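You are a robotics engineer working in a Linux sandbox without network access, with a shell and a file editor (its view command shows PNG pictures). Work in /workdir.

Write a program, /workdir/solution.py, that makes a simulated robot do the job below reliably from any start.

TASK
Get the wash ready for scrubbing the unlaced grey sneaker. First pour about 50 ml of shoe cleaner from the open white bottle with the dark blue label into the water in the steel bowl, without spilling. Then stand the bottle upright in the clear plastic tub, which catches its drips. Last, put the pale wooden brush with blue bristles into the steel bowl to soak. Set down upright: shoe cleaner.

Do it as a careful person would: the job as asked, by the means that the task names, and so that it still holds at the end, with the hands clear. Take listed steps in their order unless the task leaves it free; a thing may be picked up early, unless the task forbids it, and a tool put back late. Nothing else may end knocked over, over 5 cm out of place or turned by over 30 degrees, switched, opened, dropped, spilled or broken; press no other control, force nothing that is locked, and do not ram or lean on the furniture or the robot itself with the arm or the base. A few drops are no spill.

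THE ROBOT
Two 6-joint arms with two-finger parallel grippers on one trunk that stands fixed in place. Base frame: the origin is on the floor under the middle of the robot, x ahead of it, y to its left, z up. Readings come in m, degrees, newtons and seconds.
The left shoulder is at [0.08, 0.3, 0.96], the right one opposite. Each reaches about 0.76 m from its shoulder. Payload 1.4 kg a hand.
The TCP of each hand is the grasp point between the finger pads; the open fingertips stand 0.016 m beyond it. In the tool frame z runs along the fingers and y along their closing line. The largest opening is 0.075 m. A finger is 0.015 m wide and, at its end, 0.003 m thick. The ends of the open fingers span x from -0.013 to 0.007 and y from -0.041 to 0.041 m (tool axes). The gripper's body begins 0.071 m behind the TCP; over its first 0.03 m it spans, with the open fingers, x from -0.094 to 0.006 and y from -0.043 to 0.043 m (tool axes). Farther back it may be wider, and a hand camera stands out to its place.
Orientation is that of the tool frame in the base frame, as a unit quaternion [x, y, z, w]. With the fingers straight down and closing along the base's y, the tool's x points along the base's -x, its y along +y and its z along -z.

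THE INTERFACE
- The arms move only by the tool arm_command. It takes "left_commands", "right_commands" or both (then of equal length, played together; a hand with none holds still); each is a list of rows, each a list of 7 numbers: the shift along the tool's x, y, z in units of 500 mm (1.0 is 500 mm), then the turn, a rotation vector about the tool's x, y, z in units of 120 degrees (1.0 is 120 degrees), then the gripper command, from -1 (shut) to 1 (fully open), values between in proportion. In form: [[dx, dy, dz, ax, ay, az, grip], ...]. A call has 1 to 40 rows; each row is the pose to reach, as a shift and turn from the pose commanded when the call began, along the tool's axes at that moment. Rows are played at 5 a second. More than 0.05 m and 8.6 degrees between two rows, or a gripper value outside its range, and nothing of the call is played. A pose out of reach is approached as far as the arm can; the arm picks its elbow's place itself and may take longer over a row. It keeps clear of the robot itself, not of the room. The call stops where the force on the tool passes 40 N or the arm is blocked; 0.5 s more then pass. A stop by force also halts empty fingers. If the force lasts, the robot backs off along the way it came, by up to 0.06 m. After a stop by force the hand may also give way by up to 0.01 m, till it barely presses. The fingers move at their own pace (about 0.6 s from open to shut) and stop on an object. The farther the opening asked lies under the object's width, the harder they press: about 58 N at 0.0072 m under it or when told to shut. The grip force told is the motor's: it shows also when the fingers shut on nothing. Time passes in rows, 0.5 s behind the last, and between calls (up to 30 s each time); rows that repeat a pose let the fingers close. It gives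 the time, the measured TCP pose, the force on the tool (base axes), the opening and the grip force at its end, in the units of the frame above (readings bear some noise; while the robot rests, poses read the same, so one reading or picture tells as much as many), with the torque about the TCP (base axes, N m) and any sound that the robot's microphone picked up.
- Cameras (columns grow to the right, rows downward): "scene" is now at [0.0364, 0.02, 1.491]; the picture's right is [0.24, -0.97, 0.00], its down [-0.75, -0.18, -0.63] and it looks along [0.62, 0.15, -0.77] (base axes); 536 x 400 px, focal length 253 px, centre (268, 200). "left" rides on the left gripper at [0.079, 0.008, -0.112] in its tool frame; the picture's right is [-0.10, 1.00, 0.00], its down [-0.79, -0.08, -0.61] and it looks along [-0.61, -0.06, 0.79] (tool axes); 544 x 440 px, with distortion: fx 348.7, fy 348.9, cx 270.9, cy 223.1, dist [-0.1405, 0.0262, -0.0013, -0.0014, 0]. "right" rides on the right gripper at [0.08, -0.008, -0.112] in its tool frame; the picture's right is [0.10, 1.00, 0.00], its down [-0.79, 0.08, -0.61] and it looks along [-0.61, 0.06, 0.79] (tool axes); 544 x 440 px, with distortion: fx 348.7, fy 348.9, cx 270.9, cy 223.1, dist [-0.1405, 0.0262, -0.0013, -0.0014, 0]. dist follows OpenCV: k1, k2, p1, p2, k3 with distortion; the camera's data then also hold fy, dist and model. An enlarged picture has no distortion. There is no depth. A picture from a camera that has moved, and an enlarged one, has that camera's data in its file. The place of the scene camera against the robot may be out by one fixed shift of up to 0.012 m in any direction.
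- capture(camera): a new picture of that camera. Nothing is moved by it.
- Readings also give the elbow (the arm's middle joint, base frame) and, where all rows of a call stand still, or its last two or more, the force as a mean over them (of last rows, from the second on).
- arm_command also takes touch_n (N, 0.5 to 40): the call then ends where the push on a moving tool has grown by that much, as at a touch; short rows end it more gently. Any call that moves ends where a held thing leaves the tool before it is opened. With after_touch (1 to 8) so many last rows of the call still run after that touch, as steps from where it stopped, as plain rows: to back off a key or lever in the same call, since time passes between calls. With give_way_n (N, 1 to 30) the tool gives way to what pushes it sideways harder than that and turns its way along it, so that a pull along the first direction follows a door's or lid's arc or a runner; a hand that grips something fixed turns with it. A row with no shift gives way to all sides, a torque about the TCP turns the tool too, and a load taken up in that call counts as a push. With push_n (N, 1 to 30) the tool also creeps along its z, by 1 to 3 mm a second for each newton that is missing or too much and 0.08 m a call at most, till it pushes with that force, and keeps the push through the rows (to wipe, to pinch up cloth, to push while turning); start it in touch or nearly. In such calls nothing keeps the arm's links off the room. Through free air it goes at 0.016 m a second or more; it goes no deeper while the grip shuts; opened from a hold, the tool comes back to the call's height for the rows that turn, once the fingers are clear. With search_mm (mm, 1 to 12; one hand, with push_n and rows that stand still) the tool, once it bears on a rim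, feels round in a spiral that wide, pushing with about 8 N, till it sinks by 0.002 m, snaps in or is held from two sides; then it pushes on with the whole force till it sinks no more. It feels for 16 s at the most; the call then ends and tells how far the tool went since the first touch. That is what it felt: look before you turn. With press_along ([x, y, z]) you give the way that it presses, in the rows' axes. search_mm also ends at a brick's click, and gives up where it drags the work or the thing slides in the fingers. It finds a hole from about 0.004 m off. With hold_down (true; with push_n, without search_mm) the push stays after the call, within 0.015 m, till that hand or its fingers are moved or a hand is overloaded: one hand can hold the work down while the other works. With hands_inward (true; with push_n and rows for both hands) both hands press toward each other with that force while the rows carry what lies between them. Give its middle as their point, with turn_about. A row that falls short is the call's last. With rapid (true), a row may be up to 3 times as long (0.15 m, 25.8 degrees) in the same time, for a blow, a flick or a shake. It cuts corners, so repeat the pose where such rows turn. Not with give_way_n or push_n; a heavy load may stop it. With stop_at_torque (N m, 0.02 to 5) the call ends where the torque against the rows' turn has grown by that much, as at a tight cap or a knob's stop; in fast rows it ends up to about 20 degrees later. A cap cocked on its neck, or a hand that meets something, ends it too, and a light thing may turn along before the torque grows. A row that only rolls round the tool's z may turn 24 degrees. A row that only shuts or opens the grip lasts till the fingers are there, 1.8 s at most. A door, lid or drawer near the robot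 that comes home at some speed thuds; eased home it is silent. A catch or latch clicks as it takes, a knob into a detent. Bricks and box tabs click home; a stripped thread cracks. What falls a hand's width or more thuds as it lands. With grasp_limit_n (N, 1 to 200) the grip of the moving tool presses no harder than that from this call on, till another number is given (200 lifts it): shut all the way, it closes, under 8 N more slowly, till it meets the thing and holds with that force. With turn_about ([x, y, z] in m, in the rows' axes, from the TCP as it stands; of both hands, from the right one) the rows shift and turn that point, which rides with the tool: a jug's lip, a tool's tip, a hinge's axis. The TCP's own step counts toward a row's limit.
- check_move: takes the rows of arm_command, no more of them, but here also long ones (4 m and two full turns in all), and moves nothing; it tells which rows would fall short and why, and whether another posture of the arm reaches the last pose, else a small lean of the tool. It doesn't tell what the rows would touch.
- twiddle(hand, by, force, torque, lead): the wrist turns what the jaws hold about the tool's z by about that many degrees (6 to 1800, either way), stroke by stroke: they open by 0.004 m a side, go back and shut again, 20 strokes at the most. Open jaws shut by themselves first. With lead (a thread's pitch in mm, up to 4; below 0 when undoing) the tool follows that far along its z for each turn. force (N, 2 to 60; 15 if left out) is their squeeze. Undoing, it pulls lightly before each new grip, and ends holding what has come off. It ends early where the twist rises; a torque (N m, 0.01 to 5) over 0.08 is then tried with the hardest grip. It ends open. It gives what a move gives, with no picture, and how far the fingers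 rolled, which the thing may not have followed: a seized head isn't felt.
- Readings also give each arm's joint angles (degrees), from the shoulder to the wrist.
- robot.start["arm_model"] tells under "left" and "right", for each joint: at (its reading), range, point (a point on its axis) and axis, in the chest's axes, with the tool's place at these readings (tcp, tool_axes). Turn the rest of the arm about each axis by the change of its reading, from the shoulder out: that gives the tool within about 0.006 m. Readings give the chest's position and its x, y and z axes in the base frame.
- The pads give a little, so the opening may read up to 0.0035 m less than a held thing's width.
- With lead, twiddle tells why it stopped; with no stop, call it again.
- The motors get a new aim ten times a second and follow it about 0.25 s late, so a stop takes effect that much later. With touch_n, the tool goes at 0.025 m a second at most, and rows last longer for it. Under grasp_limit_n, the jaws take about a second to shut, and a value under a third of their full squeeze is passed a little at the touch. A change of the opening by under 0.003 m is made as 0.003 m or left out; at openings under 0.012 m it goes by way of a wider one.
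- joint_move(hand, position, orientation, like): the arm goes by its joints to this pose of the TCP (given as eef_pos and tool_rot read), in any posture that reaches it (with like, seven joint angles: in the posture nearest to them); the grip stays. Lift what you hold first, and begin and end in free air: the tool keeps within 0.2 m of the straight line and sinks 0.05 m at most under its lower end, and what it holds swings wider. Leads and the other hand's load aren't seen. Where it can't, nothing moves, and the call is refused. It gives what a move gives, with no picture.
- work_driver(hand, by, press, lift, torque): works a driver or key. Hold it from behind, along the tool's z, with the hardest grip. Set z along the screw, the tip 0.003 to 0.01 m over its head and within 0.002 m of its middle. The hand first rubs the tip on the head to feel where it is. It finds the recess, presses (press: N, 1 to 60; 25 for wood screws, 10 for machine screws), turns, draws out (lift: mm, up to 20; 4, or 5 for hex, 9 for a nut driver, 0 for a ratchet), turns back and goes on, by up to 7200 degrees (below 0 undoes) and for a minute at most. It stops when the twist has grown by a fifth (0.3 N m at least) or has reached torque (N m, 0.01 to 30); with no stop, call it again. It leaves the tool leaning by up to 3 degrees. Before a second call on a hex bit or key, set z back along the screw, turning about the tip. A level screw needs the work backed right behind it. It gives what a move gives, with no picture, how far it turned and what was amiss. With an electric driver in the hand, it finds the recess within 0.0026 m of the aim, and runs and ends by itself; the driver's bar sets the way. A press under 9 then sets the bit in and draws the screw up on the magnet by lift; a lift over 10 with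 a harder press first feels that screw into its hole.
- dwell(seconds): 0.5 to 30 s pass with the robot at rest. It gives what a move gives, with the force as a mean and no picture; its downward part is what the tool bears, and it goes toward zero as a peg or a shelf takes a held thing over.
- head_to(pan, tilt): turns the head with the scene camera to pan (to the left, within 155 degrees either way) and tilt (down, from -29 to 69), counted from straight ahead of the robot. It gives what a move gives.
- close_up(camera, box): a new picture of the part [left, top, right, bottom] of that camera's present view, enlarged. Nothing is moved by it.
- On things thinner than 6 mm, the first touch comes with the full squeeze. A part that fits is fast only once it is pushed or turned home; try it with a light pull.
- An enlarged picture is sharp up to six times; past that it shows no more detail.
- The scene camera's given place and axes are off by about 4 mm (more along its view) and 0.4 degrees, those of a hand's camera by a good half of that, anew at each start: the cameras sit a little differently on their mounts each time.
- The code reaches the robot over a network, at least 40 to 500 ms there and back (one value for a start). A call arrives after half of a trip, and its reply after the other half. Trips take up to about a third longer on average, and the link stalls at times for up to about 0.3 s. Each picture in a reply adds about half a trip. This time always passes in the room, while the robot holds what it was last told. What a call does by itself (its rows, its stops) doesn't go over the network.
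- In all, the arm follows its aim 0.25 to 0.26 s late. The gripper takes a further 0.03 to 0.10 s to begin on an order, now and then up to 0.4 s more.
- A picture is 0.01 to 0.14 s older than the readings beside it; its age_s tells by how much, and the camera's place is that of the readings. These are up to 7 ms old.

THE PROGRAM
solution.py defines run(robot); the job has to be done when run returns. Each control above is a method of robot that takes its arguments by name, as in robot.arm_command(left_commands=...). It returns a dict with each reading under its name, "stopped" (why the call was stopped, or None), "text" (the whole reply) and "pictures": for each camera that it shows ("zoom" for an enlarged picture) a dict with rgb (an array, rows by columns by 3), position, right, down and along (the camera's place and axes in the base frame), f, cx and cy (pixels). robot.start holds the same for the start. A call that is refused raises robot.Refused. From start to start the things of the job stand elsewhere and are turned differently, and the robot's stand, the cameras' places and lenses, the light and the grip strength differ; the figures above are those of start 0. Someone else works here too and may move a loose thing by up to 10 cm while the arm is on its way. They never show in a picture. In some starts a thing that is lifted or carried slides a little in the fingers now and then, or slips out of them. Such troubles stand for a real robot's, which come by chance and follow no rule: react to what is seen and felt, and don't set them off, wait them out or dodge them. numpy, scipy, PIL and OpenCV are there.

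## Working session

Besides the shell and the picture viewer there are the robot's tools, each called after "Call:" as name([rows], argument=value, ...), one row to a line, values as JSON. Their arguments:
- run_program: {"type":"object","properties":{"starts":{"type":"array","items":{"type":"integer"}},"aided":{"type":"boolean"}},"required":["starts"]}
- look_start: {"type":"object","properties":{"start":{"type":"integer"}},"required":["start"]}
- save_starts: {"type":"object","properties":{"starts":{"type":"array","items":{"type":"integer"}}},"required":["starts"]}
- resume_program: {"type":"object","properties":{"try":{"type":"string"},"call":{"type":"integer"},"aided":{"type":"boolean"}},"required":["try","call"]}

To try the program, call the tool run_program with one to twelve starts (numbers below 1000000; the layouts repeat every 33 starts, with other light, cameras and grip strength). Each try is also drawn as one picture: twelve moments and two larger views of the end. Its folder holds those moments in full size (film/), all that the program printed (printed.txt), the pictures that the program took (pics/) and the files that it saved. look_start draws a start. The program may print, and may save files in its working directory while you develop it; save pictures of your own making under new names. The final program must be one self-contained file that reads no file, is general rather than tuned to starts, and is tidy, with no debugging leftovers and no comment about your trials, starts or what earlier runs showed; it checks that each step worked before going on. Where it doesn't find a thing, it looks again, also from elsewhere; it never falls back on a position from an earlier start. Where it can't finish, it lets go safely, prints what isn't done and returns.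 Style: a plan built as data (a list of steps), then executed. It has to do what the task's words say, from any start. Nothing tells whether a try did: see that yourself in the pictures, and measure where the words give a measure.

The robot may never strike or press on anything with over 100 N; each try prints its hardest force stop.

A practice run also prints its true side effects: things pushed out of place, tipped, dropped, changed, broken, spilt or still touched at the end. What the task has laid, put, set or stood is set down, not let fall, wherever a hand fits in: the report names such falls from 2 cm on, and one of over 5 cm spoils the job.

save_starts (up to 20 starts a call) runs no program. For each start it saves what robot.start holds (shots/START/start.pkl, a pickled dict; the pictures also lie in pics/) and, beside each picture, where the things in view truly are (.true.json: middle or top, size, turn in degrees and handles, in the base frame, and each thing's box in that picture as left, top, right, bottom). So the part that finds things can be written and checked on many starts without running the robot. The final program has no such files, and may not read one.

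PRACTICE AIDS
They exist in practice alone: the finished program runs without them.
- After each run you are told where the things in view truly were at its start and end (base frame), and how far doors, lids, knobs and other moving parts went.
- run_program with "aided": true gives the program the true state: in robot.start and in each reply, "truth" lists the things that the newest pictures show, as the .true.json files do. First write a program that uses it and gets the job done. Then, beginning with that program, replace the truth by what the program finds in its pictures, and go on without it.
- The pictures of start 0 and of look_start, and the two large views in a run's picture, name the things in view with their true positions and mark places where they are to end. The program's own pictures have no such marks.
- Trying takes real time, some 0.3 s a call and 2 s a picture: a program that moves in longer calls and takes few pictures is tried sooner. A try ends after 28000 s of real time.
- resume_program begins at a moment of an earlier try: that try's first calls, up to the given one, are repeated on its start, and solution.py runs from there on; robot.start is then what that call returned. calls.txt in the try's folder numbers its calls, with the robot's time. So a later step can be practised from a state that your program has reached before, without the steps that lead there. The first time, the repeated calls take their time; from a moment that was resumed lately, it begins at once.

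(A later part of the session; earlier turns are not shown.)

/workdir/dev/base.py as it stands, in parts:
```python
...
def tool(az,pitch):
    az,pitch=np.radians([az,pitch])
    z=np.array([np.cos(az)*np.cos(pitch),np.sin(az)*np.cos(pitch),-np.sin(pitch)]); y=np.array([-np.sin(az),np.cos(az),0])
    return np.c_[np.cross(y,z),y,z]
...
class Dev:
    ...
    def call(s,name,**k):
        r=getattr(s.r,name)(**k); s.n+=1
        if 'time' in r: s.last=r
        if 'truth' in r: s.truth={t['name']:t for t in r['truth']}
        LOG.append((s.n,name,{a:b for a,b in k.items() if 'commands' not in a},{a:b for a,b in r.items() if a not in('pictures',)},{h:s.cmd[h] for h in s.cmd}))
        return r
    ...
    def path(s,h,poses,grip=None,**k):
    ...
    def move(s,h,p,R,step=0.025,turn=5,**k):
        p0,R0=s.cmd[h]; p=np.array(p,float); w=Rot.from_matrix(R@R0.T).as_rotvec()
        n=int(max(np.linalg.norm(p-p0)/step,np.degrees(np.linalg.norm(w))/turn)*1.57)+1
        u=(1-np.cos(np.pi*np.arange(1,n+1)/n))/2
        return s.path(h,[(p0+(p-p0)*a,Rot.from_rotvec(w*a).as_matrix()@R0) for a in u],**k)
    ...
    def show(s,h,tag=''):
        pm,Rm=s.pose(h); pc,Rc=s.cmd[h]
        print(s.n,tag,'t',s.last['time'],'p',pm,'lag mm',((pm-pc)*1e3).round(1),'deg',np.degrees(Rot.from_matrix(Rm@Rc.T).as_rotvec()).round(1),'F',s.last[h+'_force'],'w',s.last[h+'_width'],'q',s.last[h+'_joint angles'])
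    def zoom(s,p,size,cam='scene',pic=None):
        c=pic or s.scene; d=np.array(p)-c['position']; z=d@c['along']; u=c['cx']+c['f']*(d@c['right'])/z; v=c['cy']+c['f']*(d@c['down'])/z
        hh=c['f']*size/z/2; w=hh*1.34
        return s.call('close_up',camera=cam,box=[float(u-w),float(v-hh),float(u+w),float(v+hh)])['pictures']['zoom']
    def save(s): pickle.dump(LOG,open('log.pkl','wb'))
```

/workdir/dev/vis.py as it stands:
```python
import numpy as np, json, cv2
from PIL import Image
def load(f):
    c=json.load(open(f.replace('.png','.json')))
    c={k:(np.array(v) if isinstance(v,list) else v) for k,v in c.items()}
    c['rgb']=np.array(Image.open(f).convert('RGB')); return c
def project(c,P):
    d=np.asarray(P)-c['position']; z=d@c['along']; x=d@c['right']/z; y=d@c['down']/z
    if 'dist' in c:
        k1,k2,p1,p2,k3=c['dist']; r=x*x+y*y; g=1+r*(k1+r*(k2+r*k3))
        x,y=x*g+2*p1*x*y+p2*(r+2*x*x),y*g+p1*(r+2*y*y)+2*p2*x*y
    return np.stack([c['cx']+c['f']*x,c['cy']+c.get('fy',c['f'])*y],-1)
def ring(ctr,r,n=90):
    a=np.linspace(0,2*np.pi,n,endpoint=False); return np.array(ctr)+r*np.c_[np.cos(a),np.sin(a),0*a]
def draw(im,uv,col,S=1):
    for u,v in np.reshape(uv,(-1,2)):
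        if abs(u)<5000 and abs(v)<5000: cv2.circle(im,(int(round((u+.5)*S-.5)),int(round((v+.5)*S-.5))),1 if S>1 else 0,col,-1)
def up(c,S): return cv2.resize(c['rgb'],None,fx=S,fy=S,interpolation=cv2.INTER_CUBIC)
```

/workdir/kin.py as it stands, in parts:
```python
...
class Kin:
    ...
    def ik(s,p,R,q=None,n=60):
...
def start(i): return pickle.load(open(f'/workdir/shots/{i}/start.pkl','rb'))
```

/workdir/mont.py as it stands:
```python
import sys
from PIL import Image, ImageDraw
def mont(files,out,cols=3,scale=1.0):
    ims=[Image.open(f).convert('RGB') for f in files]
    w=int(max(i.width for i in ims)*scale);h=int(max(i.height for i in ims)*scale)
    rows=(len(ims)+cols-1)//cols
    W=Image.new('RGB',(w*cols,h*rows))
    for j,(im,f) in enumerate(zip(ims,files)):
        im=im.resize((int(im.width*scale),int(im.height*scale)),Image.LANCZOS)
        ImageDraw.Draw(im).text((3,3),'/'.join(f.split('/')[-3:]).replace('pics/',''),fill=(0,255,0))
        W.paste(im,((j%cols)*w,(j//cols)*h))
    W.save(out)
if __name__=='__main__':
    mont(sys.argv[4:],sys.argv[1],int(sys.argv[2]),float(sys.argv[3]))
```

Call:
resume_program(try="runs/005_start20", call=22, aided=true)

```text
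start 20: the program ran to its end; ended at 211 s after 32 calls; force stops 0; side effects: cleaner tipped; cleaner is still touched; picture: runs/006_start20/film.png
truly, at the start (base frame, m): shoe cleaner bottle middle [0.675, -0.013, 0.844], turned 22.0 degrees; steel bowl middle [0.498, 0.117, 0.793], turned -145.0 degrees; plastic tub middle [0.708, -0.241, 0.77], turned -131.0 degrees; wooden block brush middle [0.544, -0.1, 0.772], turned 2.0 degrees; shoelace middle [0.501, 0.408, 0.752]; unlaced sneaker middle [0.684, 0.279, 0.814], turned 157.0 degrees
truly, at the end (base frame, m): shoe cleaner bottle middle [0.624, 0.058, 0.987], turned 76.0 degrees; steel bowl middle [0.498, 0.117, 0.793], turned -145.0 degrees; plastic tub middle [0.708, -0.241, 0.77], turned -131.0 degrees; wooden block brush middle [0.544, -0.1, 0.772], turned 2.0 degrees; shoelace middle [0.501, 0.408, 0.752]; unlaced sneaker middle [0.684, 0.279, 0.814], turned 157.0 degrees; horsehair brush middle [0.861, 0.197, 0.771], turned 1.0 degrees; microfibre cloth middle [0.931, 0.016, 0.762], its own corners [[0.921, -0.07, 0.757], [0.896, 0.069, 0.768], [0.997, 0.115, 0.752], [0.852, 0.062, 0.768]], 44% lying open
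05} t 142.3 p [0.5169 0.1027 1.0807] lag mm [ -3.5  -3.2 -18.3] deg [-2.3  2.3 -0.2] F [-5.9, -3.1, -5.3] w 0.0593 q [35.6, 32.8, 0.0, 64.2, 16.7, 65.1, -12.9]
19 0 0.01 {'step': 0.03} t 143.8 p [0.5166 0.1037 1.0247] lag mm [ -3.8  -2.2 -24.3] deg [-2.8  3.1 -0.4] F [4.9, 3.8, 1.2] w 0.0593 q [35.8, 33.3, 0.0, 75.4, 6.0, 65.2, -12.8]
20 0 0.08 {'step': 0.03} t 145.7 p [0.5177 0.1025 1.1018] lag mm [ -2.7  -3.4 -17.2] deg [-2.1  2.1 -0.3] F [-2.0, -1.0, -2.3] w 0.0593 q [35.6, 33.8, 0.0, 57.7, 21.9, 65.0, -12.9]
21 0 0.01 {'step': 0.005} t 150.9 p [0.5181 0.1038 1.017 ] lag mm [ -2.3  -2.1 -32. ] deg [-3.2  3.7 -0.2] F [5.6, 4.5, -1.6] w 0.0593 q [35.7, 34.1, 0.0, 75.3, 6.0, 65.2, -12.8]
22 0 0.08 {'step': 0.005} t 156.2 p [0.5176 0.1022 1.1016] lag mm [ -2.8  -3.7 -17.4] deg [-2.2  2.2 -0.3] F [-6.4, -4.2, -5.2] w 0.0593 q [35.5, 33.8, 0.0, 57.9, 21.9, 65.0, -12.9]
24 0 0.01 {'step': 0.002} t 169.0 p [0.5179 0.1032 1.0194] lag mm [ -2.5  -2.7 -29.6] deg [-3.   3.6 -0.3] F [4.2, 3.9, -1.9] w 0.0593 q [35.6, 33.8, 0.0, 75.3, 6.0, 65.1, -12.8]
26 0 0.08 {'step': 0.002} t 181.9 p [0.5181 0.1021 1.1017] lag mm [ -2.3  -3.8 -17.3] deg [-2.   2.3 -0.3] F [-6.3, -4.1, -5.2] w 0.0593 q [35.5, 33.9, 0.0, 57.8, 21.9, 65.0, -12.8]
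27 75 0.04 {'step': 0.03} t 187.6 p [0.5926 0.0705 0.9956] lag mm [ -3.9   2.4 -22.6] deg [-1.6  4.9  0.3] F [-0.2, 0.8, 0.3] w 0.0593 q [37.2, 40.4, 0.0, 94.7, -39.5, 84.5, -76.2]
28 75 0.1 {'step': 0.03} t 189.3 p [0.5947 0.0688 1.0342] lag mm [ -1.8   0.7 -44. ] deg [-2.3  6.   0.2] F [2.5, 3.0, -5.5] w 0.0593 q [36.9, 36.3, 0.0, 90.6, -30.0, 84.4, -76.2]
29 75 0.04 {'step': 0.005} t 193.9 p [0.5936 0.0696 0.9961] lag mm [ -2.9   1.5 -22.1] deg [-1.8  4.7  0.3] F [0.4, -0.6, 0.3] w 0.0593 q [37.1, 40.5, 0.0, 94.5, -39.4, 84.5, -76.5]
STOP stopped in row 19 (right hand): the arm was blocked; the commanded pose is now the measured one
30 75 0.1 {'step': 0.005} t 199.2 p [0.5921 0.0692 1.0107] lag mm [0. 0. 0.] deg [0. 0. 0.] F [-0.5, -0.1, -0.3] w 0.0593 q [37.0, 37.2, 0.0, 90.6, -26.8, 84.2, -75.5]
31 75 0.04 {'step': 0.002} t 201.5 p [0.598  0.07   1.0151] lag mm [ 1.5  1.9 -3.1] deg [-0.2  0.9  0.2] F [-0.5, -0.2, 0.8] w 0.0593 q [36.9, 40.6, 0.0, 93.7, -42.6, 84.5, -77.6]
STOP stopped in row 40 (right hand): the arm was blocked; the commanded pose is now the measured one
32 75 0.1 {'step': 0.002} t 210.9 p [0.5941 0.068  1.0229] lag mm [0. 0. 0.] deg [0. 0. 0.] F [-1.1, 0.3, -0.2] w 0.0593 q [36.9, 37.0, 0.0, 91.6, -31.0, 84.4, -76.6]
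```

```bash
cd /workdir; f=$(ls -d runs/* | tail -1); cut -c1-175 $f/printed.txt | head -14
```

```text
1 80 0.06 {'turn': 5} t 40.9 p [0.5947 0.0689 1.0082] lag mm [ -3.3   1.6 -23. ] deg [-1.7  4.7  0.4] F [-1.3, -0.6, -0.1] w 0.06 q [37.1, 40.2, 0.0, 94.7, -41.2, 84.8, -80.9]
2 50 0.06 {'turn': 5} t 43.8 p [0.5768 0.0749 1.0251] lag mm [ -4.   -1.  -44.6] deg [-3.   5.2  0.1] F [0.5, 0.9, -4.9] w 0.0593 q [36.7, 33.6, 0.0, 85.2, -13.4, 80.6, -55.2]
3 0 0.06 {'turn': 5} t 47.8 p [0.5165 0.103  1.0822] lag mm [ -3.9  -2.9 -16.8] deg [-2.2  2.3 -0.5] F [-1.3, 0.6, -2.5] w 0.0593 q [35.7, 32.7, 0.0, 64.0, 16.9, 65.2, -12.7]
5 80 0.06 {'turn': 2.5, 'step': 0.01} t 59.8 p [0.5949 0.0694 1.0078] lag mm [ -3.1   2.1 -23.4] deg [-1.5  4.5  0.1] F [-0.1, 0.6, -0.4] w 0.0593 q [37.2, 40.5, 0.0, 94.6, -4
6 50 0.06 {'turn': 2.5, 'step': 0.01} t 64.6 p [0.5775 0.0746 1.0244] lag mm [ -3.3  -1.3 -45.3] deg [-3.   5.2 -0.3] F [-1.3, -0.3, -6.8] w 0.0593 q [36.7, 33.8, 0.0, 85.1, -
7 0 0.06 {'turn': 2.5, 'step': 0.01} t 71.8 p [0.5168 0.1028 1.081 ] lag mm [ -3.6  -3.1 -18. ] deg [-2.1  2.2 -0.2] F [-4.7, -2.8, -4.4] w 0.0593 q [35.6, 32.6, 0.0, 64.4, 16
8 80 0.06 {'turn': 5.4, 'step': 0.03} t 77.5 p [0.5951 0.0693 1.0096] lag mm [ -2.9   2.  -21.6] deg [-1.6  4.8  0.3] F [-1.1, -0.4, 0.3] w 0.0593 q [37.1, 40.2, 0.0, 94.4, -4
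9 50 0.06 {'turn': 5.4, 'step': 0.03} t 80.2 p [0.5764 0.0753 1.0236] lag mm [ -4.4  -0.6 -46.1] deg [-3.3  5.4 -0. ] F [0.4, 1.5, -5.4] w 0.0593 q [36.8, 33.8, 0.0, 85.0, -13
10 0 0.06 {'turn': 5.4, 'step': 0.03} t 84.5 p [0.5168 0.1031 1.0806] lag mm [ -3.6  -2.8 -18.4] deg [-2.1  2.6 -0.3] F [3.0, 1.9, -1.0] w 0.0593 q [35.6, 33.0, 0.0, 63.7, 17.
14 80 0.06 {'turn': 1, 'step': 0.005} t 113.2 p [0.5945 0.0695 1.0063] lag mm [ -3.5   2.2 -24.9] deg [-1.8  5.   0.1] F [-2.1, -0.4, -0.9] w 0.0593 q [37.2, 40.4, 0.0, 94.5, 
16 50 0.06 {'turn': 1, 'step': 0.005} t 124.7 p [0.5776 0.075  1.0245] lag mm [ -3.2  -0.9 -45.2] deg [-3.4  5.3 -0.2] F [0.8, 1.1, -4.2] w 0.0593 q [36.8, 33.9, 0.0, 84.6, -1
18 0 0.06 {'turn': 1, 'step': 0.005} t 142.3 p [0.5169 0.1027 1.0807] lag mm [ -3.5  -3.2 -18.3] deg [-2.3  2.3 -0.2] F [-5.9, -3.1, -5.3] w 0.0593 q [35.6, 32.8, 0.0, 64.2, 1
19 0 0.01 {'step': 0.03} t 143.8 p [0.5166 0.1037 1.0247] lag mm [ -3.8  -2.2 -24.3] deg [-2.8  3.1 -0.4] F [4.9, 3.8, 1.2] w 0.0593 q [35.8, 33.3, 0.0, 75.4, 6.0, 65.2, -12.8
20 0 0.08 {'step': 0.03} t 145.7 p [0.5177 0.1025 1.1018] lag mm [ -2.7  -3.4 -17.2] deg [-2.1  2.1 -0.3] F [-2.0, -1.0, -2.3] w 0.0593 q [35.6, 33.8, 0.0, 57.7, 21.9, 65.0, -
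```

```bash
cd /workdir; python3 - <<'EOF'
import pickle,numpy as np
from kin import *
np.set_printoptions(precision=1,suppress=True,linewidth=200)
k=Kin(start(20),'right')
for run in ('005_start20','006_start20'):
    L=pickle.load(open(f'runs/{run}/log.pkl','rb')); prev=None
    for n,name,kw,r,cmd in L[:44 if run[2]=='5' else 32]:
        if name!='arm_command' or r['stopped']: continue
        q=np.radians(np.array(r['right_joint angles'])[J])
        pm=np.array(r['right_eef_pos']);Rm=Rot.from_quat(r['right_tool_rot']).as_matrix()
        qm,_=k.ik(pm,Rm,q); qc,e=k.ik(*cmd['right'],q)
        if prev is not None and (n<26 or run[2]=='6' and n>18) and not(run[2]=='6' and 3<n<19): print(n,'q',np.degrees(q),'moved',np.degrees(q-prev),'lag',np.degrees(qm-qc),'fkerr %.1f'%np.degrees(abs(qm-q).max()))
        prev=q
EOF
```

```text
6 q [ 0.1 20.4 80.9 69.5 90.3 -0.1] moved [ -0.1  -6.4 -12.6  10.   -0.1   0.1] lag [ 0.1  0.6  0.6 -0.4  0.2 -0.2] fkerr 0.1
7 q [ 26.1  15.3 111.8 -15.1  91.3   0.6] moved [ 26.   -5.1  30.9 -84.6   1.    0.7] lag [-0.2 -0.6 -0.3  0.9  0.1  0.1] fkerr 0.2
8 q [ 26.3  33.  105.2 -25.8  91.4   0.6] moved [  0.2  17.7  -6.6 -10.7   0.1   0. ] lag [-0.2 -0.6  0.4  0.7  0.   0.1] fkerr 0.1
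9 q [ 26.2  32.9 105.  -26.2  91.2   0.3] moved [-0.1 -0.1 -0.2 -0.4 -0.2 -0.3] lag [-0.2 -0.5  0.4  0.3  0.   0. ] fkerr 0.1
11 q [ 26.2  43.6  90.  -23.   91.2   0.3] moved [  0.   10.7 -15.    3.2   0.    0. ] lag [-0.1 -0.8  0.8 -0.9  0.3  0.1] fkerr 0.1
12 q [ 26.2  43.9  89.2 -21.3  90.8   0.3] moved [ 0.   0.3 -0.8  1.7 -0.4  0. ] lag [ 0.  -0.8  0.6 -0.9  0.1  0. ] fkerr 0.1
14 q [ 25.9  56.1  69.9 -14.1  90.7   0.3] moved [ -0.3  12.2 -19.3   7.2  -0.1   0. ] lag [ 0.  -0.9  0.6 -0.7  0.2  0.1] fkerr 0.1
15 q [ 26.   56.1  69.9 -14.1  90.7   0.3] moved [0.1 0.  0.  0.  0.  0. ] lag [ 0.  -0.9  0.3 -0.5  0.   0. ] fkerr 0.2
17 q [ 26.   56.2  69.6 -13.7  90.5   0.4] moved [ 0.   0.1 -0.3  0.4 -0.2  0.1] lag [ 0.1 -0.8  0.2 -0.2 -0.   0.1] fkerr 0.1
18 q [25.9 42.6 68.8  5.7 90.7  0.3] moved [ -0.1 -13.6  -0.8  19.4   0.2  -0.1] lag [-0.1  2.1  0.9  2.1 -0.2  0. ] fkerr 0.1
19 q [25.8 41.2 67.1  4.7 90.9  0.3] moved [-0.1 -1.4 -1.7 -1.   0.2  0. ] lag [-0.3  2.3  1.   2.9 -0.2  0. ] fkerr 0.1
20 q [26.  40.7 67.   4.  91.   0.3] moved [ 0.2 -0.5 -0.1 -0.7  0.1  0. ] lag [-0.2  2.5  0.1  3.3 -0.  -0. ] fkerr 0.1
22 q [ 35.4  34.3  76.3   3.5  64.9 -12. ] moved [  9.4  -6.4   9.3  -0.5 -26.1 -12.3] lag [-0.3  1.7  1.2  1.9  0.5  0.3] fkerr 0.0
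23 q [ 35.8  34.4  79.7  -2.5  70.7 -28.6] moved [  0.4   0.1   3.4  -6.    5.8 -16.6] lag [-0.2  1.5  0.2  2.9 -0.1  0.4] fkerr 0.1
24 q [ 36.3  35.   87.1 -15.9  77.7 -45.4] moved [  0.5   0.6   7.4 -13.4   7.  -16.8] lag [-0.2  0.1  0.5  3.2 -0.1  0.8] fkerr 0.1
2 q [ 36.7  33.6  85.2 -13.4  80.6 -55.2] moved [-0.4 -6.6 -9.5 27.8 -4.2 25.7] lag [ 0.1  2.   1.5  2.3 -0.2  0.7] fkerr 0.1
3 q [ 35.7  32.7  64.   16.9  65.2 -12.7] moved [ -1.   -0.9 -21.2  30.3 -15.4  42.5] lag [ 0.2  0.2  0.9  2.1  0.8 -0.2] fkerr 0.1
19 q [ 35.8  33.3  75.4   6.   65.2 -12.8] moved [  0.2   0.5  11.2 -10.7   0.1   0.1] lag [ 0.3  1.3  0.1  2.9  0.8 -0.3] fkerr 0.2
20 q [ 35.6  33.8  57.7  21.9  65.  -12.9] moved [ -0.2   0.5 -17.7  15.9  -0.2  -0.1] lag [ 0.   0.2  1.2  1.7  0.5 -0.4] fkerr 0.2
21 q [ 35.7  34.1  75.3   6.   65.2 -12.8] moved [  0.1   0.3  17.6 -15.9   0.2   0.1] lag [ 0.1  2.2 -0.   2.8  0.5 -0.3] fkerr 0.1
22 q [ 35.5  33.8  57.9  21.9  65.  -12.9] moved [ -0.2  -0.3 -17.4  15.9  -0.2  -0.1] lag [ 0.   0.2  1.1  2.   0.5 -0.4] fkerr 0.2
23 q [ 35.6  33.8  72.5   8.9  65.1 -12.8] moved [  0.1   0.   14.6 -13.    0.1   0.1] lag [ 0.1  2.  -0.2  3.   0.6 -0.2] fkerr 0.1
24 q [ 35.6  33.8  75.3   6.   65.1 -12.8] moved [ 0.   0.   2.8 -2.9  0.   0. ] lag [ 0.1  1.9  0.   2.9  0.5 -0.2] fkerr 0.1
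25 q [ 35.5  33.2  62.   18.4  65.  -12.8] moved [ -0.1  -0.6 -13.3  12.4  -0.1   0. ] lag [-0.1  0.3  1.4  1.6  0.3 -0.2] fkerr 0.1
26 q [ 35.5  33.9  57.8  21.9  65.  -12.8] moved [ 0.   0.7 -4.2  3.5  0.   0. ] lag [-0.1  0.2  1.1  1.8  0.3 -0.3] fkerr 0.1
27 q [ 37.2  40.4  94.7 -39.5  84.5 -76.2] moved [  1.7   6.5  36.9 -61.4  19.5 -63.4] lag [ 0.3  0.2  0.   4.4 -0.1  1.7] fkerr 0.1
28 q [ 36.9  36.3  90.6 -30.   84.4 -76.2] moved [-0.3 -4.1 -4.1  9.5 -0.1  0. ] lag [ 0.   1.8  1.3  2.9 -0.3  1.7] fkerr 0.2
29 q [ 37.1  40.5  94.5 -39.4  84.5 -76.5] moved [ 0.2  4.2  3.9 -9.4  0.1 -0.3] lag [ 0.2  0.2 -0.1  4.6 -0.1  1.4] fkerr 0.2
31 q [ 36.9  40.6  93.7 -42.6  84.5 -77.6] moved [-0.2  0.1 -0.8 -3.2  0.  -1.1] lag [-0.   0.4 -0.9  1.3 -0.3  0.4] fkerr 0.1
```

```bash
cd /workdir; python3 - <<'EOF'
import pickle,numpy as np
L=pickle.load(open('runs/005_start20/log.pkl','rb'))
c=[x for x in L if x[0]==38][0][4]
open('dev/e4.py','w').write(f'''
def run(robot):
    d=Dev(robot); d.grip['right']=-1
    d.cmd['right']=(np.array({c['right'][0].tolist()}),np.array({c['right'][1].tolist()}))
    try:
        W=np.array([0.498,0.117,0.793])
        d.scene=d.call('capture',camera='scene')['pictures']['scene']
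        d.move('left',[0.40,0.36,1.0],tool(0,80)); d.move('left',[0.47,0.30,0.97],tool(-62,70)); d.show('left')
        d.call('capture',camera='left')
        def look(left=True):
            d.zoom(W+[0,0,0.02],0.19)
            if left: d.call('capture',camera='left')
        def roll(a):
            p,R=d.cmd['right']; o=np.array([-0.044,0,0]); R2=R@Rot.from_rotvec([0,0,np.radians(a)]).as_matrix()
            d.move('right',p+R@o-R2@o,R2); t=d.truth['shoe cleaner bottle']; print(d.n,d.last['time'],d.last['right_joint angles'],t['tilt'],t['foot_top_z'],d.last['right_wrist_torque'])
        look(False)
        for a in (-4,-3,-2,-2,-2,-2,-2,-2,-2,-2):
            roll(a); look(); d.call('dwell',seconds=2); look(False)
        roll(15); look(); d.call('dwell',seconds=1); look(False); d.call('dwell',seconds=3); look(False)
    finally: d.save()
''')
EOF
cat dev/base.py dev/e4.py > solution.py
```

```text
(no output)
```

Call:
resume_program(try="runs/005_start20", call=38, aided=true)

```text
start 20: the program ran to its end; ended at 128 s after 62 calls; force stops 0; side effects: cleaner tipped; cleaner is still touched; picture: runs/007_start20/film.png
truly, at the start (base frame, m): shoe cleaner bottle middle [0.675, -0.013, 0.844], turned 22.0 degrees; steel bowl middle [0.498, 0.117, 0.793], turned -145.0 degrees; plastic tub middle [0.708, -0.241, 0.77], turned -131.0 degrees; wooden block brush middle [0.544, -0.1, 0.772], turned 2.0 degrees; shoelace middle [0.501, 0.408, 0.752]; unlaced sneaker middle [0.684, 0.279, 0.814], turned 157.0 degrees
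truly, at the end (base frame, m): shoe cleaner bottle middle [0.623, 0.058, 0.923], turned 70.0 degrees; steel bowl middle [0.498, 0.117, 0.793], turned -145.0 degrees; plastic tub middle [0.708, -0.241, 0.77], turned -131.0 degrees; wooden block brush middle [0.544, -0.1, 0.772], turned 2.0 degrees; shoelace middle [0.501, 0.408, 0.752]; unlaced sneaker middle [0.684, 0.279, 0.814], turned 157.0 degrees; horsehair brush middle [0.861, 0.197, 0.771], turned 1.0 degrees; microfibre cloth middle [0.931, 0.016, 0.762], its own corners [[0.921, -0.07, 0.757], [0.896, 0.069, 0.768], [0.997, 0.115, 0.752], [0.852, 0.062, 0.768]], 44% lying open; shoe stacker middle [0.98, -0.144, 0.824], turned -47.0 degrees; laced sneaker middle [0.973, -0.149, 0.805], turned 51.0 degrees
3  t 60.3 p [0.4687 0.3033 0.9755] lag mm [-1.3  3.3  5.5] deg [ 0.2 -0.6  0.8] F [-5.1, 0.5, -2.4] w 0.0749 q [-2.2, 25.9, 0.0, 72.7, 71.4, 72.5, -62.0]
6 62.8 [36.7, 47.0, 0.0, 95.9, -47.2, 84.9, -80.5] 78 [0.866, 0.968] [-0.02, 0.21, -0.04]
11 68.4 [36.9, 47.0, 0.0, 95.9, -47.2, 85.1, -83.7] 80 [0.873, 0.966] [0.07, 0.13, 0.02]
16 74.0 [36.9, 47.0, 0.0, 96.0, -47.2, 85.0, -85.5] 82 [0.877, 0.965] [0.09, 0.12, 0.0]
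21 79.8 [36.8, 47.1, 0.0, 95.9, -47.3, 85.0, -87.6] 84 [0.881, 0.964] [0.02, 0.22, -0.02]
26 85.7 [36.8, 47.1, 0.0, 96.0, -47.2, 85.0, -89.7] 86 [0.884, 0.963] [0.12, 0.11, -0.03]
31 91.2 [36.9, 47.1, 0.0, 96.0, -47.3, 85.0, -91.5] 87 [0.888, 0.963] [0.0, 0.16, 0.04]
36 96.8 [36.9, 47.2, 0.0, 96.0, -47.3, 85.1, -93.7] 89 [0.892, 0.962] [0.05, 0.09, 0.05]
41 102.5 [37.0, 47.2, 0.0, 96.0, -47.3, 85.0, -95.9] 91 [0.894, 0.964] [0.0, 0.19, -0.04]
46 108.2 [36.9, 47.2, 0.0, 96.0, -47.3, 85.0, -97.5] 92 [0.893, 0.968] [0.04, 0.11, 0.03]
51 113.8 [36.9, 47.2, 0.0, 96.0, -47.3, 85.0, -99.7] 94 [0.891, 0.973] [0.06, 0.19, -0.02]
56 120.2 [36.7, 47.2, 0.0, 96.0, -48.2, 85.0, -85.5] 83 [0.88, 0.966] [-0.05, 0.1, -0.04]
```

```bash
cd /workdir; f=$(ls -d runs/* | tail -1); python3 mont.py pics/a.png 4 0.7 $(ls $f/pics/*left.png | tail -12)
```

```text
(no output)
```

View /workdir/pics/a.png

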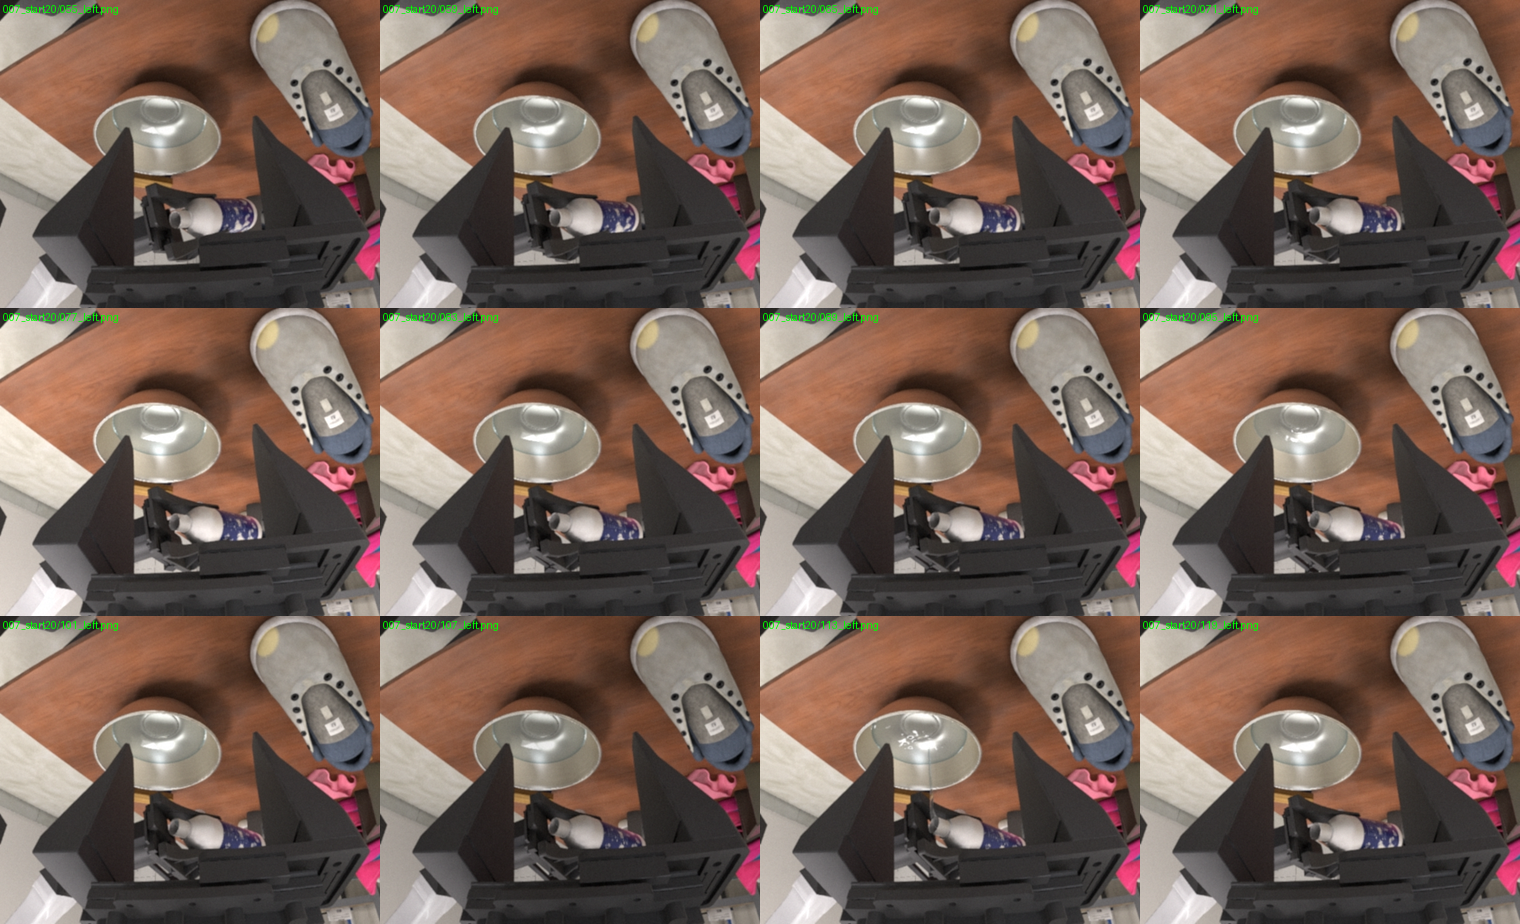

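```bash
cd /workdir; cat >> dev/vis.py <<'EOF'
def sample(img,uv):
    uv=np.asarray(uv,np.float32); sh=uv.shape[:-1]; m=uv.reshape(-1,uv.shape[-2],2) if uv.ndim>2 else uv[None]
    o=cv2.remap(img,m[...,0],m[...,1],cv2.INTER_LINEAR,borderMode=cv2.BORDER_REPLICATE); return o.reshape(sh+img.shape[2:])
def topview(c,ctr,z,half,res):
    g=np.arange(-half,half,res); X,Y=np.meshgrid(ctr[0]-g,ctr[1]-g,indexing='ij')
    return sample(c['rgb'],project(c,np.dstack([X,Y,0*X+z])))
EOF
python3 - <<'EOF'
import sys,glob; sys.path.insert(0,'dev')
from vis import *
fs=sorted(glob.glob('runs/007_start20/pics/*zoom.png'))
print([f[-12:-9] for f in fs])
fs=fs[-24:]
W=np.array([0.498,0.117,0])
out=[]
for f in (fs[0],fs[-5],fs[-1]):
    c=load(f); out.append(up(c,1.2)[:,:600])
Image.fromarray(np.hstack(out)).save('pics/a.png')
EOF
```

```text
['056', '058', '062', '064', '068', '070', '074', '076', '080', '082', '086', '088', '092', '094', '098', '100', '104', '106', '109', '112', '115', '118', '121', '124']
```

View /workdir/pics/a.png

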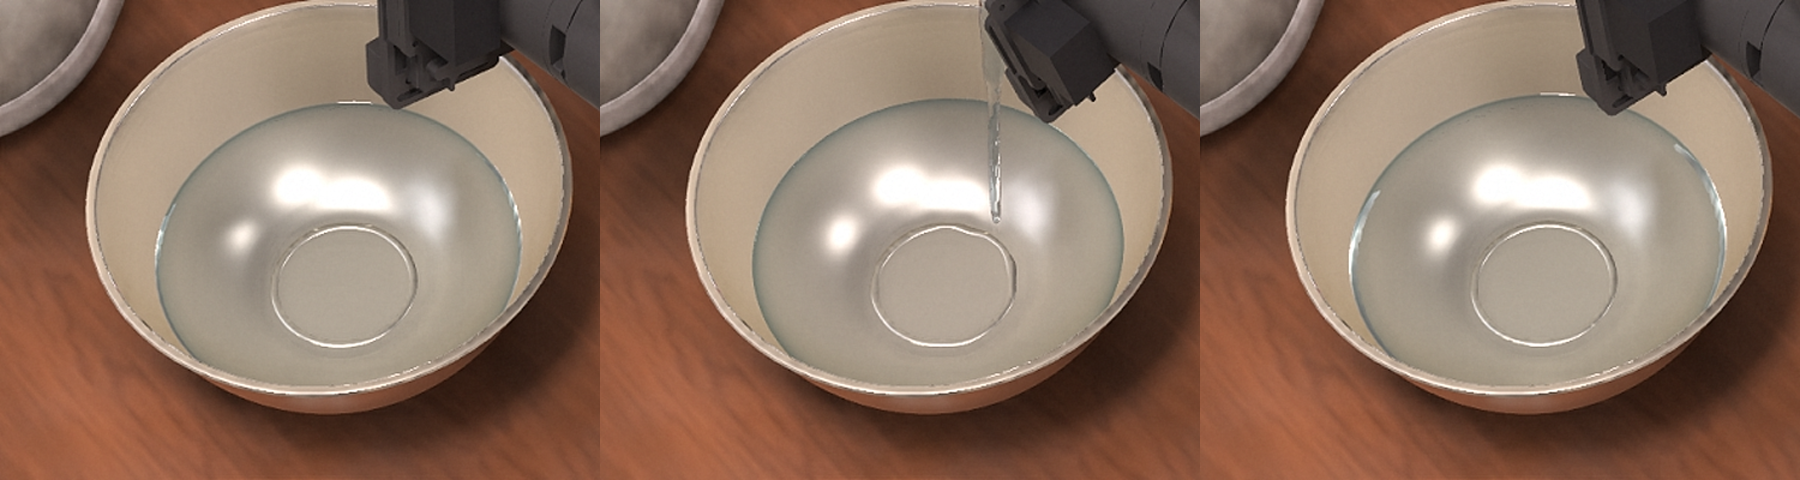

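```bash
cd /workdir; cat >> dev/vis.py <<'EOF'
def logs(c,blur=0.8):
    return np.log(cv2.GaussianBlur(c['rgb'].astype(np.float32),(0,0),blur)+8)
def fit_edges(pic,channel,model,x,sigma,reaches,floor,valid=None):
    x=np.array(x,float); x0=x.copy(); sigma=np.array(sigma,float); H,W=channel.shape[:2]
    for reach in reaches:
        P,T=model(x); uv=project(pic,P); t=project(pic,P+1e-4*T)-uv
        n=np.c_[t[:,1],-t[:,0]]; n/=np.linalg.norm(n,axis=1)[:,None]+1e-12
        s=np.arange(-reach-1,reach+1.01,0.5)
        pts=uv[:,None]+s[None,:,None]*n[:,None]
        v=sample(channel,pts); g=v[:,4:]-v[:,:-4]; s=s[2:-2]
        if valid is not None: g=g*(sample(valid,pts)[:,2:-2]>0.99)
        k=np.argmax(g[:,1:-1]*(1-0.3*(s[1:-1]/reach)**2),1)+1; i=np.arange(len(k))
        a,b,c=g[i,k-1],g[i,k],g[i,k+1]
        off=s[k]+0.25*np.clip((a-c)/np.minimum(a-2*b+c,-1e-9),-1,1)
        inside=(uv>2).all(1)&(uv[:,0]<W-3)&(uv[:,1]<H-3)
        ok=inside&(b>floor)&(b>=a)&(b>=c)
        Jm=np.stack([((project(pic,model(x+e)[0])-uv)*n).sum(1)/1e-2 for e in np.diag(sigma)*1e-2],1)
        d=np.zeros(len(x))
        for scale in np.geomspace(reach,max(0.7,reach/6),6):
            r=off-Jm@d; w=ok/(1+(r/scale)**2)**2
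            d=np.linalg.solve(Jm.T@(w[:,None]*Jm)/4+np.eye(len(x)),Jm.T@(w*off)/4-(x-x0)/sigma)
        x+=d*sigma
    r=off-Jm@d
    return x,(ok&(abs(r)<1.2)).mean(),uv+off[:,None]*n,ok&(abs(r)<1.2),r
def circle(ctr,r,a):
    u=np.c_[np.cos(a),np.sin(a),0*a]; return np.array(ctr)+r*u,np.c_[u[:,1],-u[:,0],0*a]
EOF
cat > dev/w1.py <<'EOF'
import sys,glob,pickle; sys.path.insert(0,'dev')
from vis import *
np.set_printoptions(precision=4,suppress=True,linewidth=200)
run=sys.argv[1]
fs=sorted(glob.glob(run+'/pics/*zoom.png'))
L=pickle.load(open(run+'/log.pkl','rb')); T=[];last=None
for n,name,k,r,cmd in L:
    if 'time' in r: last=r
    if name=='close_up': T.append((last['time'],last['right_joint angles'][6],r['truth'][0].get('tilt')) if last else (0,0,0))
A=np.linspace(0,2*np.pi,180,endpoint=False)
x=[0.498,0.117,0.091]; w=None
for f,t in zip(fs,T):
    c=load(f); l=logs(c)
    x,q,*_=fit_edges(c,l[...,0]-l[...,1],lambda x:circle([x[0],x[1],0.835],x[2],A),x,[.02,.02,.003],[40,20,10,5,3],0.03)
    if w is None: w=[0.072,0.797]
    w,qw,pts,ok,r=fit_edges(c,l[...,0]-l[...,2],lambda w:circle([x[0],x[1],w[1]],w[0],np.linspace(-1.9,1.9,160)+0.2),w,[.01,.02],[20,10,5,3],0.02)
    if f==fs[0]: w0=w
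    print(f[-12:-9],t,x,'%.2f'%q,w.round(5),'%.2f %.2f'%(qw,r[ok].std()),'ml %.1f'%(np.pi*((w[0]+w0[0])/2)**2*(w[1]-w0[1])*1e6))
EOF
python3 dev/w1.py runs/007_start20
```

```text
056 (60.3, -76.7, 74) [0.5108 0.1136 0.0952] 0.79 [0.0747 0.7898] 0.82 0.47 ml 0.0
058 (62.8, -80.5, 78) [0.5108 0.1136 0.0953] 0.78 [0.0747 0.7897] 0.86 0.45 ml -1.6
062 (66.8, -80.5, 78) [0.5108 0.1136 0.0953] 0.78 [0.0748 0.7897] 0.86 0.44 ml -2.2
064 (68.4, -83.7, 80) [0.5108 0.1136 0.0953] 0.77 [0.0747 0.7898] 0.83 0.45 ml -0.7
068 (72.4, -83.7, 80) [0.5108 0.1136 0.0953] 0.79 [0.0747 0.7897] 0.86 0.45 ml -1.4
070 (74.0, -85.5, 82) [0.5108 0.1136 0.0953] 0.79 [0.0748 0.7897] 0.88 0.45 ml -2.4
074 (78.0, -85.5, 82) [0.5108 0.1136 0.0953] 0.77 [0.0747 0.7897] 0.86 0.45 ml -1.8
076 (79.8, -87.6, 84) [0.5108 0.1136 0.0953] 0.77 [0.0747 0.7898] 0.82 0.45 ml -0.4
080 (83.9, -87.6, 84) [0.5108 0.1136 0.0953] 0.75 [0.0747 0.7897] 0.87 0.45 ml -1.5
082 (85.7, -89.7, 86) [0.5108 0.1136 0.0953] 0.77 [0.0747 0.7897] 0.82 0.44 ml -1.8
086 (89.6, -89.6, 86) [0.5108 0.1136 0.0953] 0.76 [0.0747 0.7897] 0.88 0.45 ml -1.9
088 (91.2, -91.5, 87) [0.5108 0.1136 0.0953] 0.75 [0.0747 0.7897] 0.84 0.44 ml -1.8
092 (95.2, -91.5, 87) [0.5108 0.1136 0.0953] 0.75 [0.0747 0.7898] 0.87 0.46 ml -0.7
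094 (96.8, -93.7, 89) [0.5108 0.1136 0.0953] 0.79 [0.0747 0.7897] 0.82 0.45 ml -1.0
098 (100.9, -93.7, 89) [0.5108 0.1136 0.0953] 0.78 [0.0749 0.7901] 0.79 0.42 ml 4.2
100 (102.5, -95.9, 91) [0.5108 0.1136 0.0953] 0.77 [0.0749 0.7901] 0.84 0.44 ml 4.6
104 (106.6, -95.9, 91) [0.5108 0.1136 0.0953] 0.76 [0.075 0.79 ] 0.84 0.41 ml 3.3
106 (108.2, -97.5, 92) [0.5108 0.1136 0.0953] 0.77 [0.0749 0.79  ] 0.82 0.43 ml 3.4
109 (112.0, -97.5, 92) [0.5108 0.1136 0.0953] 0.78 [0.0749 0.7901] 0.84 0.43 ml 4.6
112 (113.8, -99.7, 94) [0.5108 0.1136 0.0953] 0.73 [0.0755 0.7915] 0.92 0.26 ml 29.6
115 (117.8, -99.7, 94) [0.5108 0.1136 0.0953] 0.77 [0.0767 0.7939] 0.87 0.34 ml 73.5
118 (120.2, -85.5, 82) [0.5108 0.1136 0.0953] 0.77 [0.077  0.7942] 0.88 0.42 ml 79.3
121 (123.2, -85.5, 82) [0.5108 0.1136 0.0953] 0.78 [0.0766 0.793 ] 0.72 0.42 ml 57.1
124 (127.6, -85.5, 83) [0.5109 0.1136 0.0953] 0.78 [0.0765 0.7931] 0.76 0.45 ml 58.1
```

```bash
cd /workdir; python3 - <<'EOF'
import sys,glob; sys.path.insert(0,'dev')
from vis import *
A=np.linspace(-1.7,2.1,700); rows=[]
for n in ('056','094','098','104','109','112','115','118','121','124'):
    c=load(f'runs/007_start20/pics/{n}_zoom.png')
    dz=np.linspace(0.009,-0.006,46)[:,None]
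    r=0.0747+0.55*dz
    P=np.dstack([0.5108+r*np.cos(A),0.1136+r*np.sin(A),0.7897+dz+0*A])
    im=cv2.resize(sample(c['rgb'],project(c,P)),None,fx=2,fy=2,interpolation=cv2.INTER_CUBIC)
    im=np.clip((im.astype(float)-90)*2,0,255).astype(np.uint8)
    im[54,::12]=(255,0,0); im[36,::12]=(0,160,0); im[-2:]=0
    cv2.putText(im,n,(2,12),0,0.4,(0,0,255)); rows.append(im)
Image.fromarray(np.vstack(rows)).save('pics/a.png')
c=load('runs/003_start0/pics/003_zoom.png'); l=logs(c);A=np.linspace(0,2*np.pi,180,endpoint=False)
print(fit_edges(c,l[...,0]-l[...,1],lambda x:circle([x[0],x[1],0.835],x[2],A),[.573,.153,.091],[.02,.02,.003],[40,20,10,5,3],0.03)[:2])
EOF
```

```text
(array([0.57665454, 0.16607151, 0.09493113]), np.float64(0.9777777777777777))
```

View /workdir/pics/a.png

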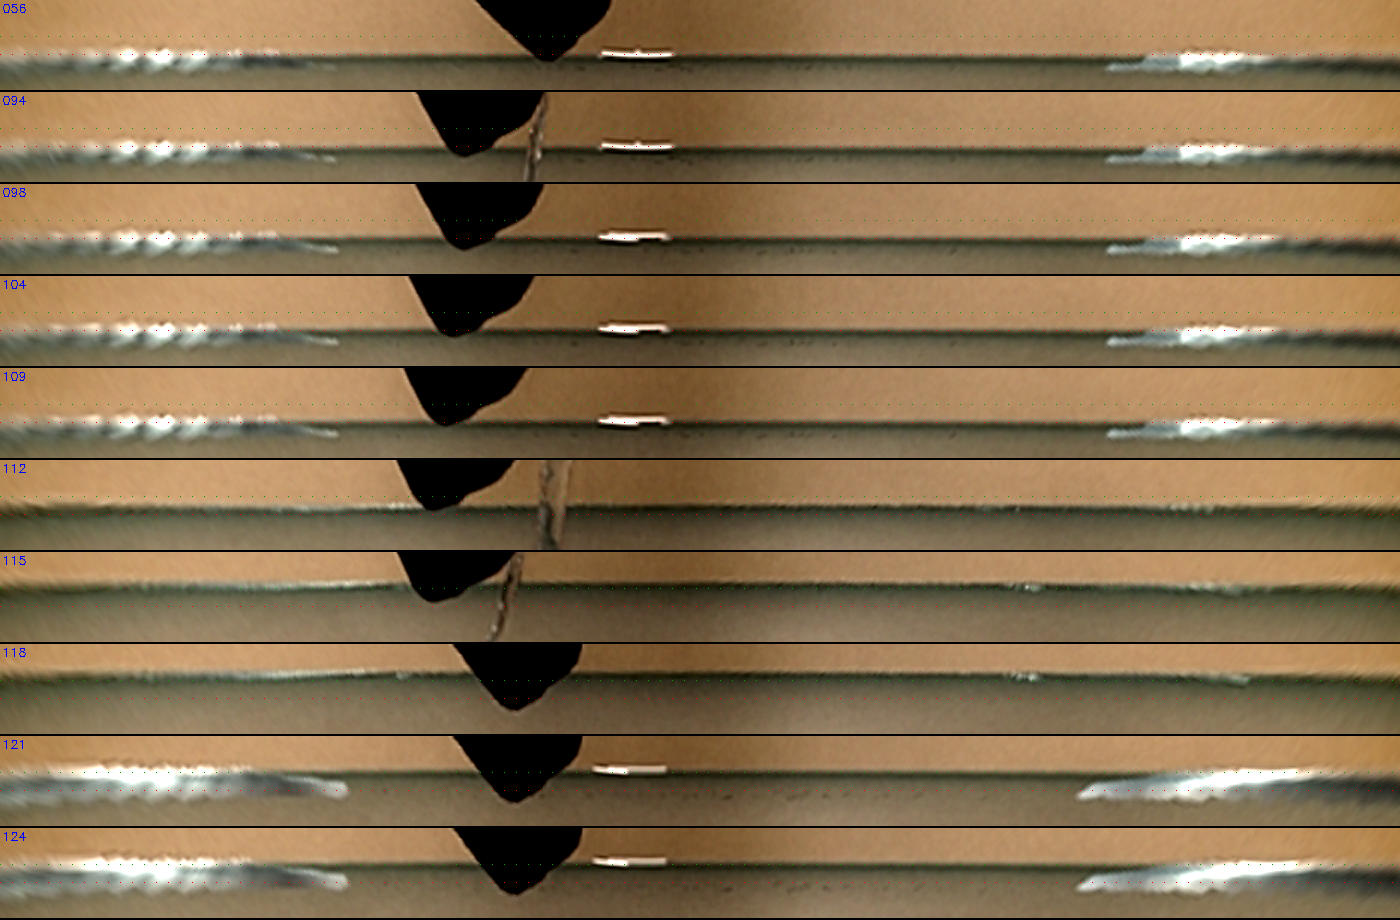

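```bash
cd /workdir; python3 dev/w1.py runs/005_start20 2>&1 | tail -6; python3 - <<'EOF'
s=open('dev/e4.py').read()
i=s.index("        d.move('left'")
s=s[:i]+'''
        W=np.array([0.511,0.1136,0.81])
        p,R=d.cmd['right']; o=np.array([-0.044,0,0])
        def at(a):
            R2=R@Rot.from_rotvec([0,0,-np.radians(a)]).as_matrix(); return p+R@o-R2@o,R2
        def look():
            d.zoom(W,0.2)
        d.path('right',[at(a) for a in np.linspace(0,6,6)]); d.call('dwell',seconds=2); look()
        for top in (12,13.5,15,16.5,18,19.5,21,22.5,24,25.5,27,28.5):
            base=top-8
            d.path('right',[at(a) for a in [base,base+1,base+3,base+5,base+7,top,top,top,top,top-2,top-5,base,base]])
            t=d.truth['shoe cleaner bottle']; print(d.n,top,d.last['time'],time.time()%10000,d.last['right_joint angles'],t['tilt'])
            look(); d.call('dwell',seconds=1.5); look()
    finally: d.save()
'''
open('dev/e5.py','w').write(s)
EOF
cat dev/base.py dev/e5.py > solution.py
```

```text
049 (54.3, -79.4, 77) [0.5109 0.1136 0.0954] 0.81 [0.075  0.7897] 0.86 0.39 ml -1.1
051 (56.0, -82.0, 80) [0.5109 0.1136 0.0954] 0.79 [0.075  0.7897] 0.84 0.40 ml -0.4
054 (57.9, -84.6, 83) [0.5109 0.1136 0.0954] 0.78 [0.075  0.7896] 0.84 0.36 ml -1.6
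056 (59.7, -87.6, 86) [0.5109 0.1135 0.0954] 0.76 [0.075  0.7896] 0.77 0.33 ml -2.5
058 (61.3, -89.9, 89) [0.511  0.1135 0.0955] 0.73 [0.0737 0.7884] 0.71 0.36 ml -23.7
062 (66.0, -63.1, 58) [0.5107 0.1135 0.0953] 0.69 [0.0749 0.7899] 0.86 0.42 ml 3.3
```

Call:
resume_program(try="runs/005_start20", call=38, aided=true)

```text
start 20: the program ran to its end; ended at 143 s after 52 calls; force stops 0; side effects: cleaner tipped; cleaner is still touched; picture: runs/008_start20/film.png
truly, at the start (base frame, m): shoe cleaner bottle middle [0.675, -0.013, 0.844], turned 22.0 degrees; steel bowl middle [0.498, 0.117, 0.793], turned -145.0 degrees; plastic tub middle [0.708, -0.241, 0.77], turned -131.0 degrees; wooden block brush middle [0.544, -0.1, 0.772], turned 2.0 degrees; shoelace middle [0.501, 0.408, 0.752]; unlaced sneaker middle [0.684, 0.279, 0.814], turned 157.0 degrees
truly, at the end (base frame, m): shoe cleaner bottle middle [0.625, 0.061, 0.938], turned 72.0 degrees; steel bowl middle [0.498, 0.117, 0.793], turned -145.0 degrees; plastic tub middle [0.708, -0.241, 0.77], turned -131.0 degrees; shoelace middle [0.501, 0.408, 0.752]; unlaced sneaker middle [0.684, 0.279, 0.814], turned 157.0 degrees; horsehair brush middle [0.861, 0.197, 0.771], turned 1.0 degrees; microfibre cloth middle [0.931, 0.016, 0.762], its own corners [[0.921, -0.07, 0.757], [0.896, 0.069, 0.768], [0.997, 0.115, 0.752], [0.852, 0.062, 0.768]], 44% lying open; shoe stacker middle [0.98, -0.144, 0.824], turned -47.0 degrees; laced sneaker middle [0.973, -0.149, 0.805], turned 51.0 degrees
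5 12 62.0 6571.315054893494 [36.9, 47.1, 0.0, 95.9, -47.4, 85.0, -81.0] 78
9 13.5 69.0 6594.313714027405 [37.0, 47.2, 0.0, 95.9, -47.5, 85.1, -82.6] 80
13 15 75.8 6654.775810480118 [36.8, 47.2, 0.0, 96.0, -47.5, 84.9, -84.3] 81
17 16.5 82.8 6708.378717422485 [36.9, 47.2, 0.0, 96.0, -47.6, 85.0, -85.8] 82
21 18 89.6 6747.799383878708 [36.9, 47.2, 0.0, 96.0, -47.6, 85.0, -87.2] 84
25 19.5 96.7 6802.176242828369 [36.9, 47.2, 0.0, 96.0, -47.7, 85.1, -88.9] 85
29 21 103.6 6848.2529101371765 [36.8, 47.2, 0.0, 96.0, -47.9, 84.9, -90.4] 86
33 22.5 110.6 6894.4032418727875 [36.8, 47.3, 0.0, 96.0, -47.9, 85.0, -92.0] 88
37 24 117.6 6941.532851934433 [36.9, 47.3, 0.0, 96.0, -48.1, 85.1, -93.6] 89
41 25.5 124.7 6984.360234498978 [36.9, 47.3, 0.0, 96.0, -48.4, 85.1, -95.0] 91
45 27 131.8 7025.068680524826 [36.9, 47.3, 0.0, 95.9, -48.6, 85.1, -96.9] 93
49 28.5 138.8 7064.726198673248 [37.0, 47.3, 0.0, 95.9, -48.9, 85.2, -98.4] 94
```

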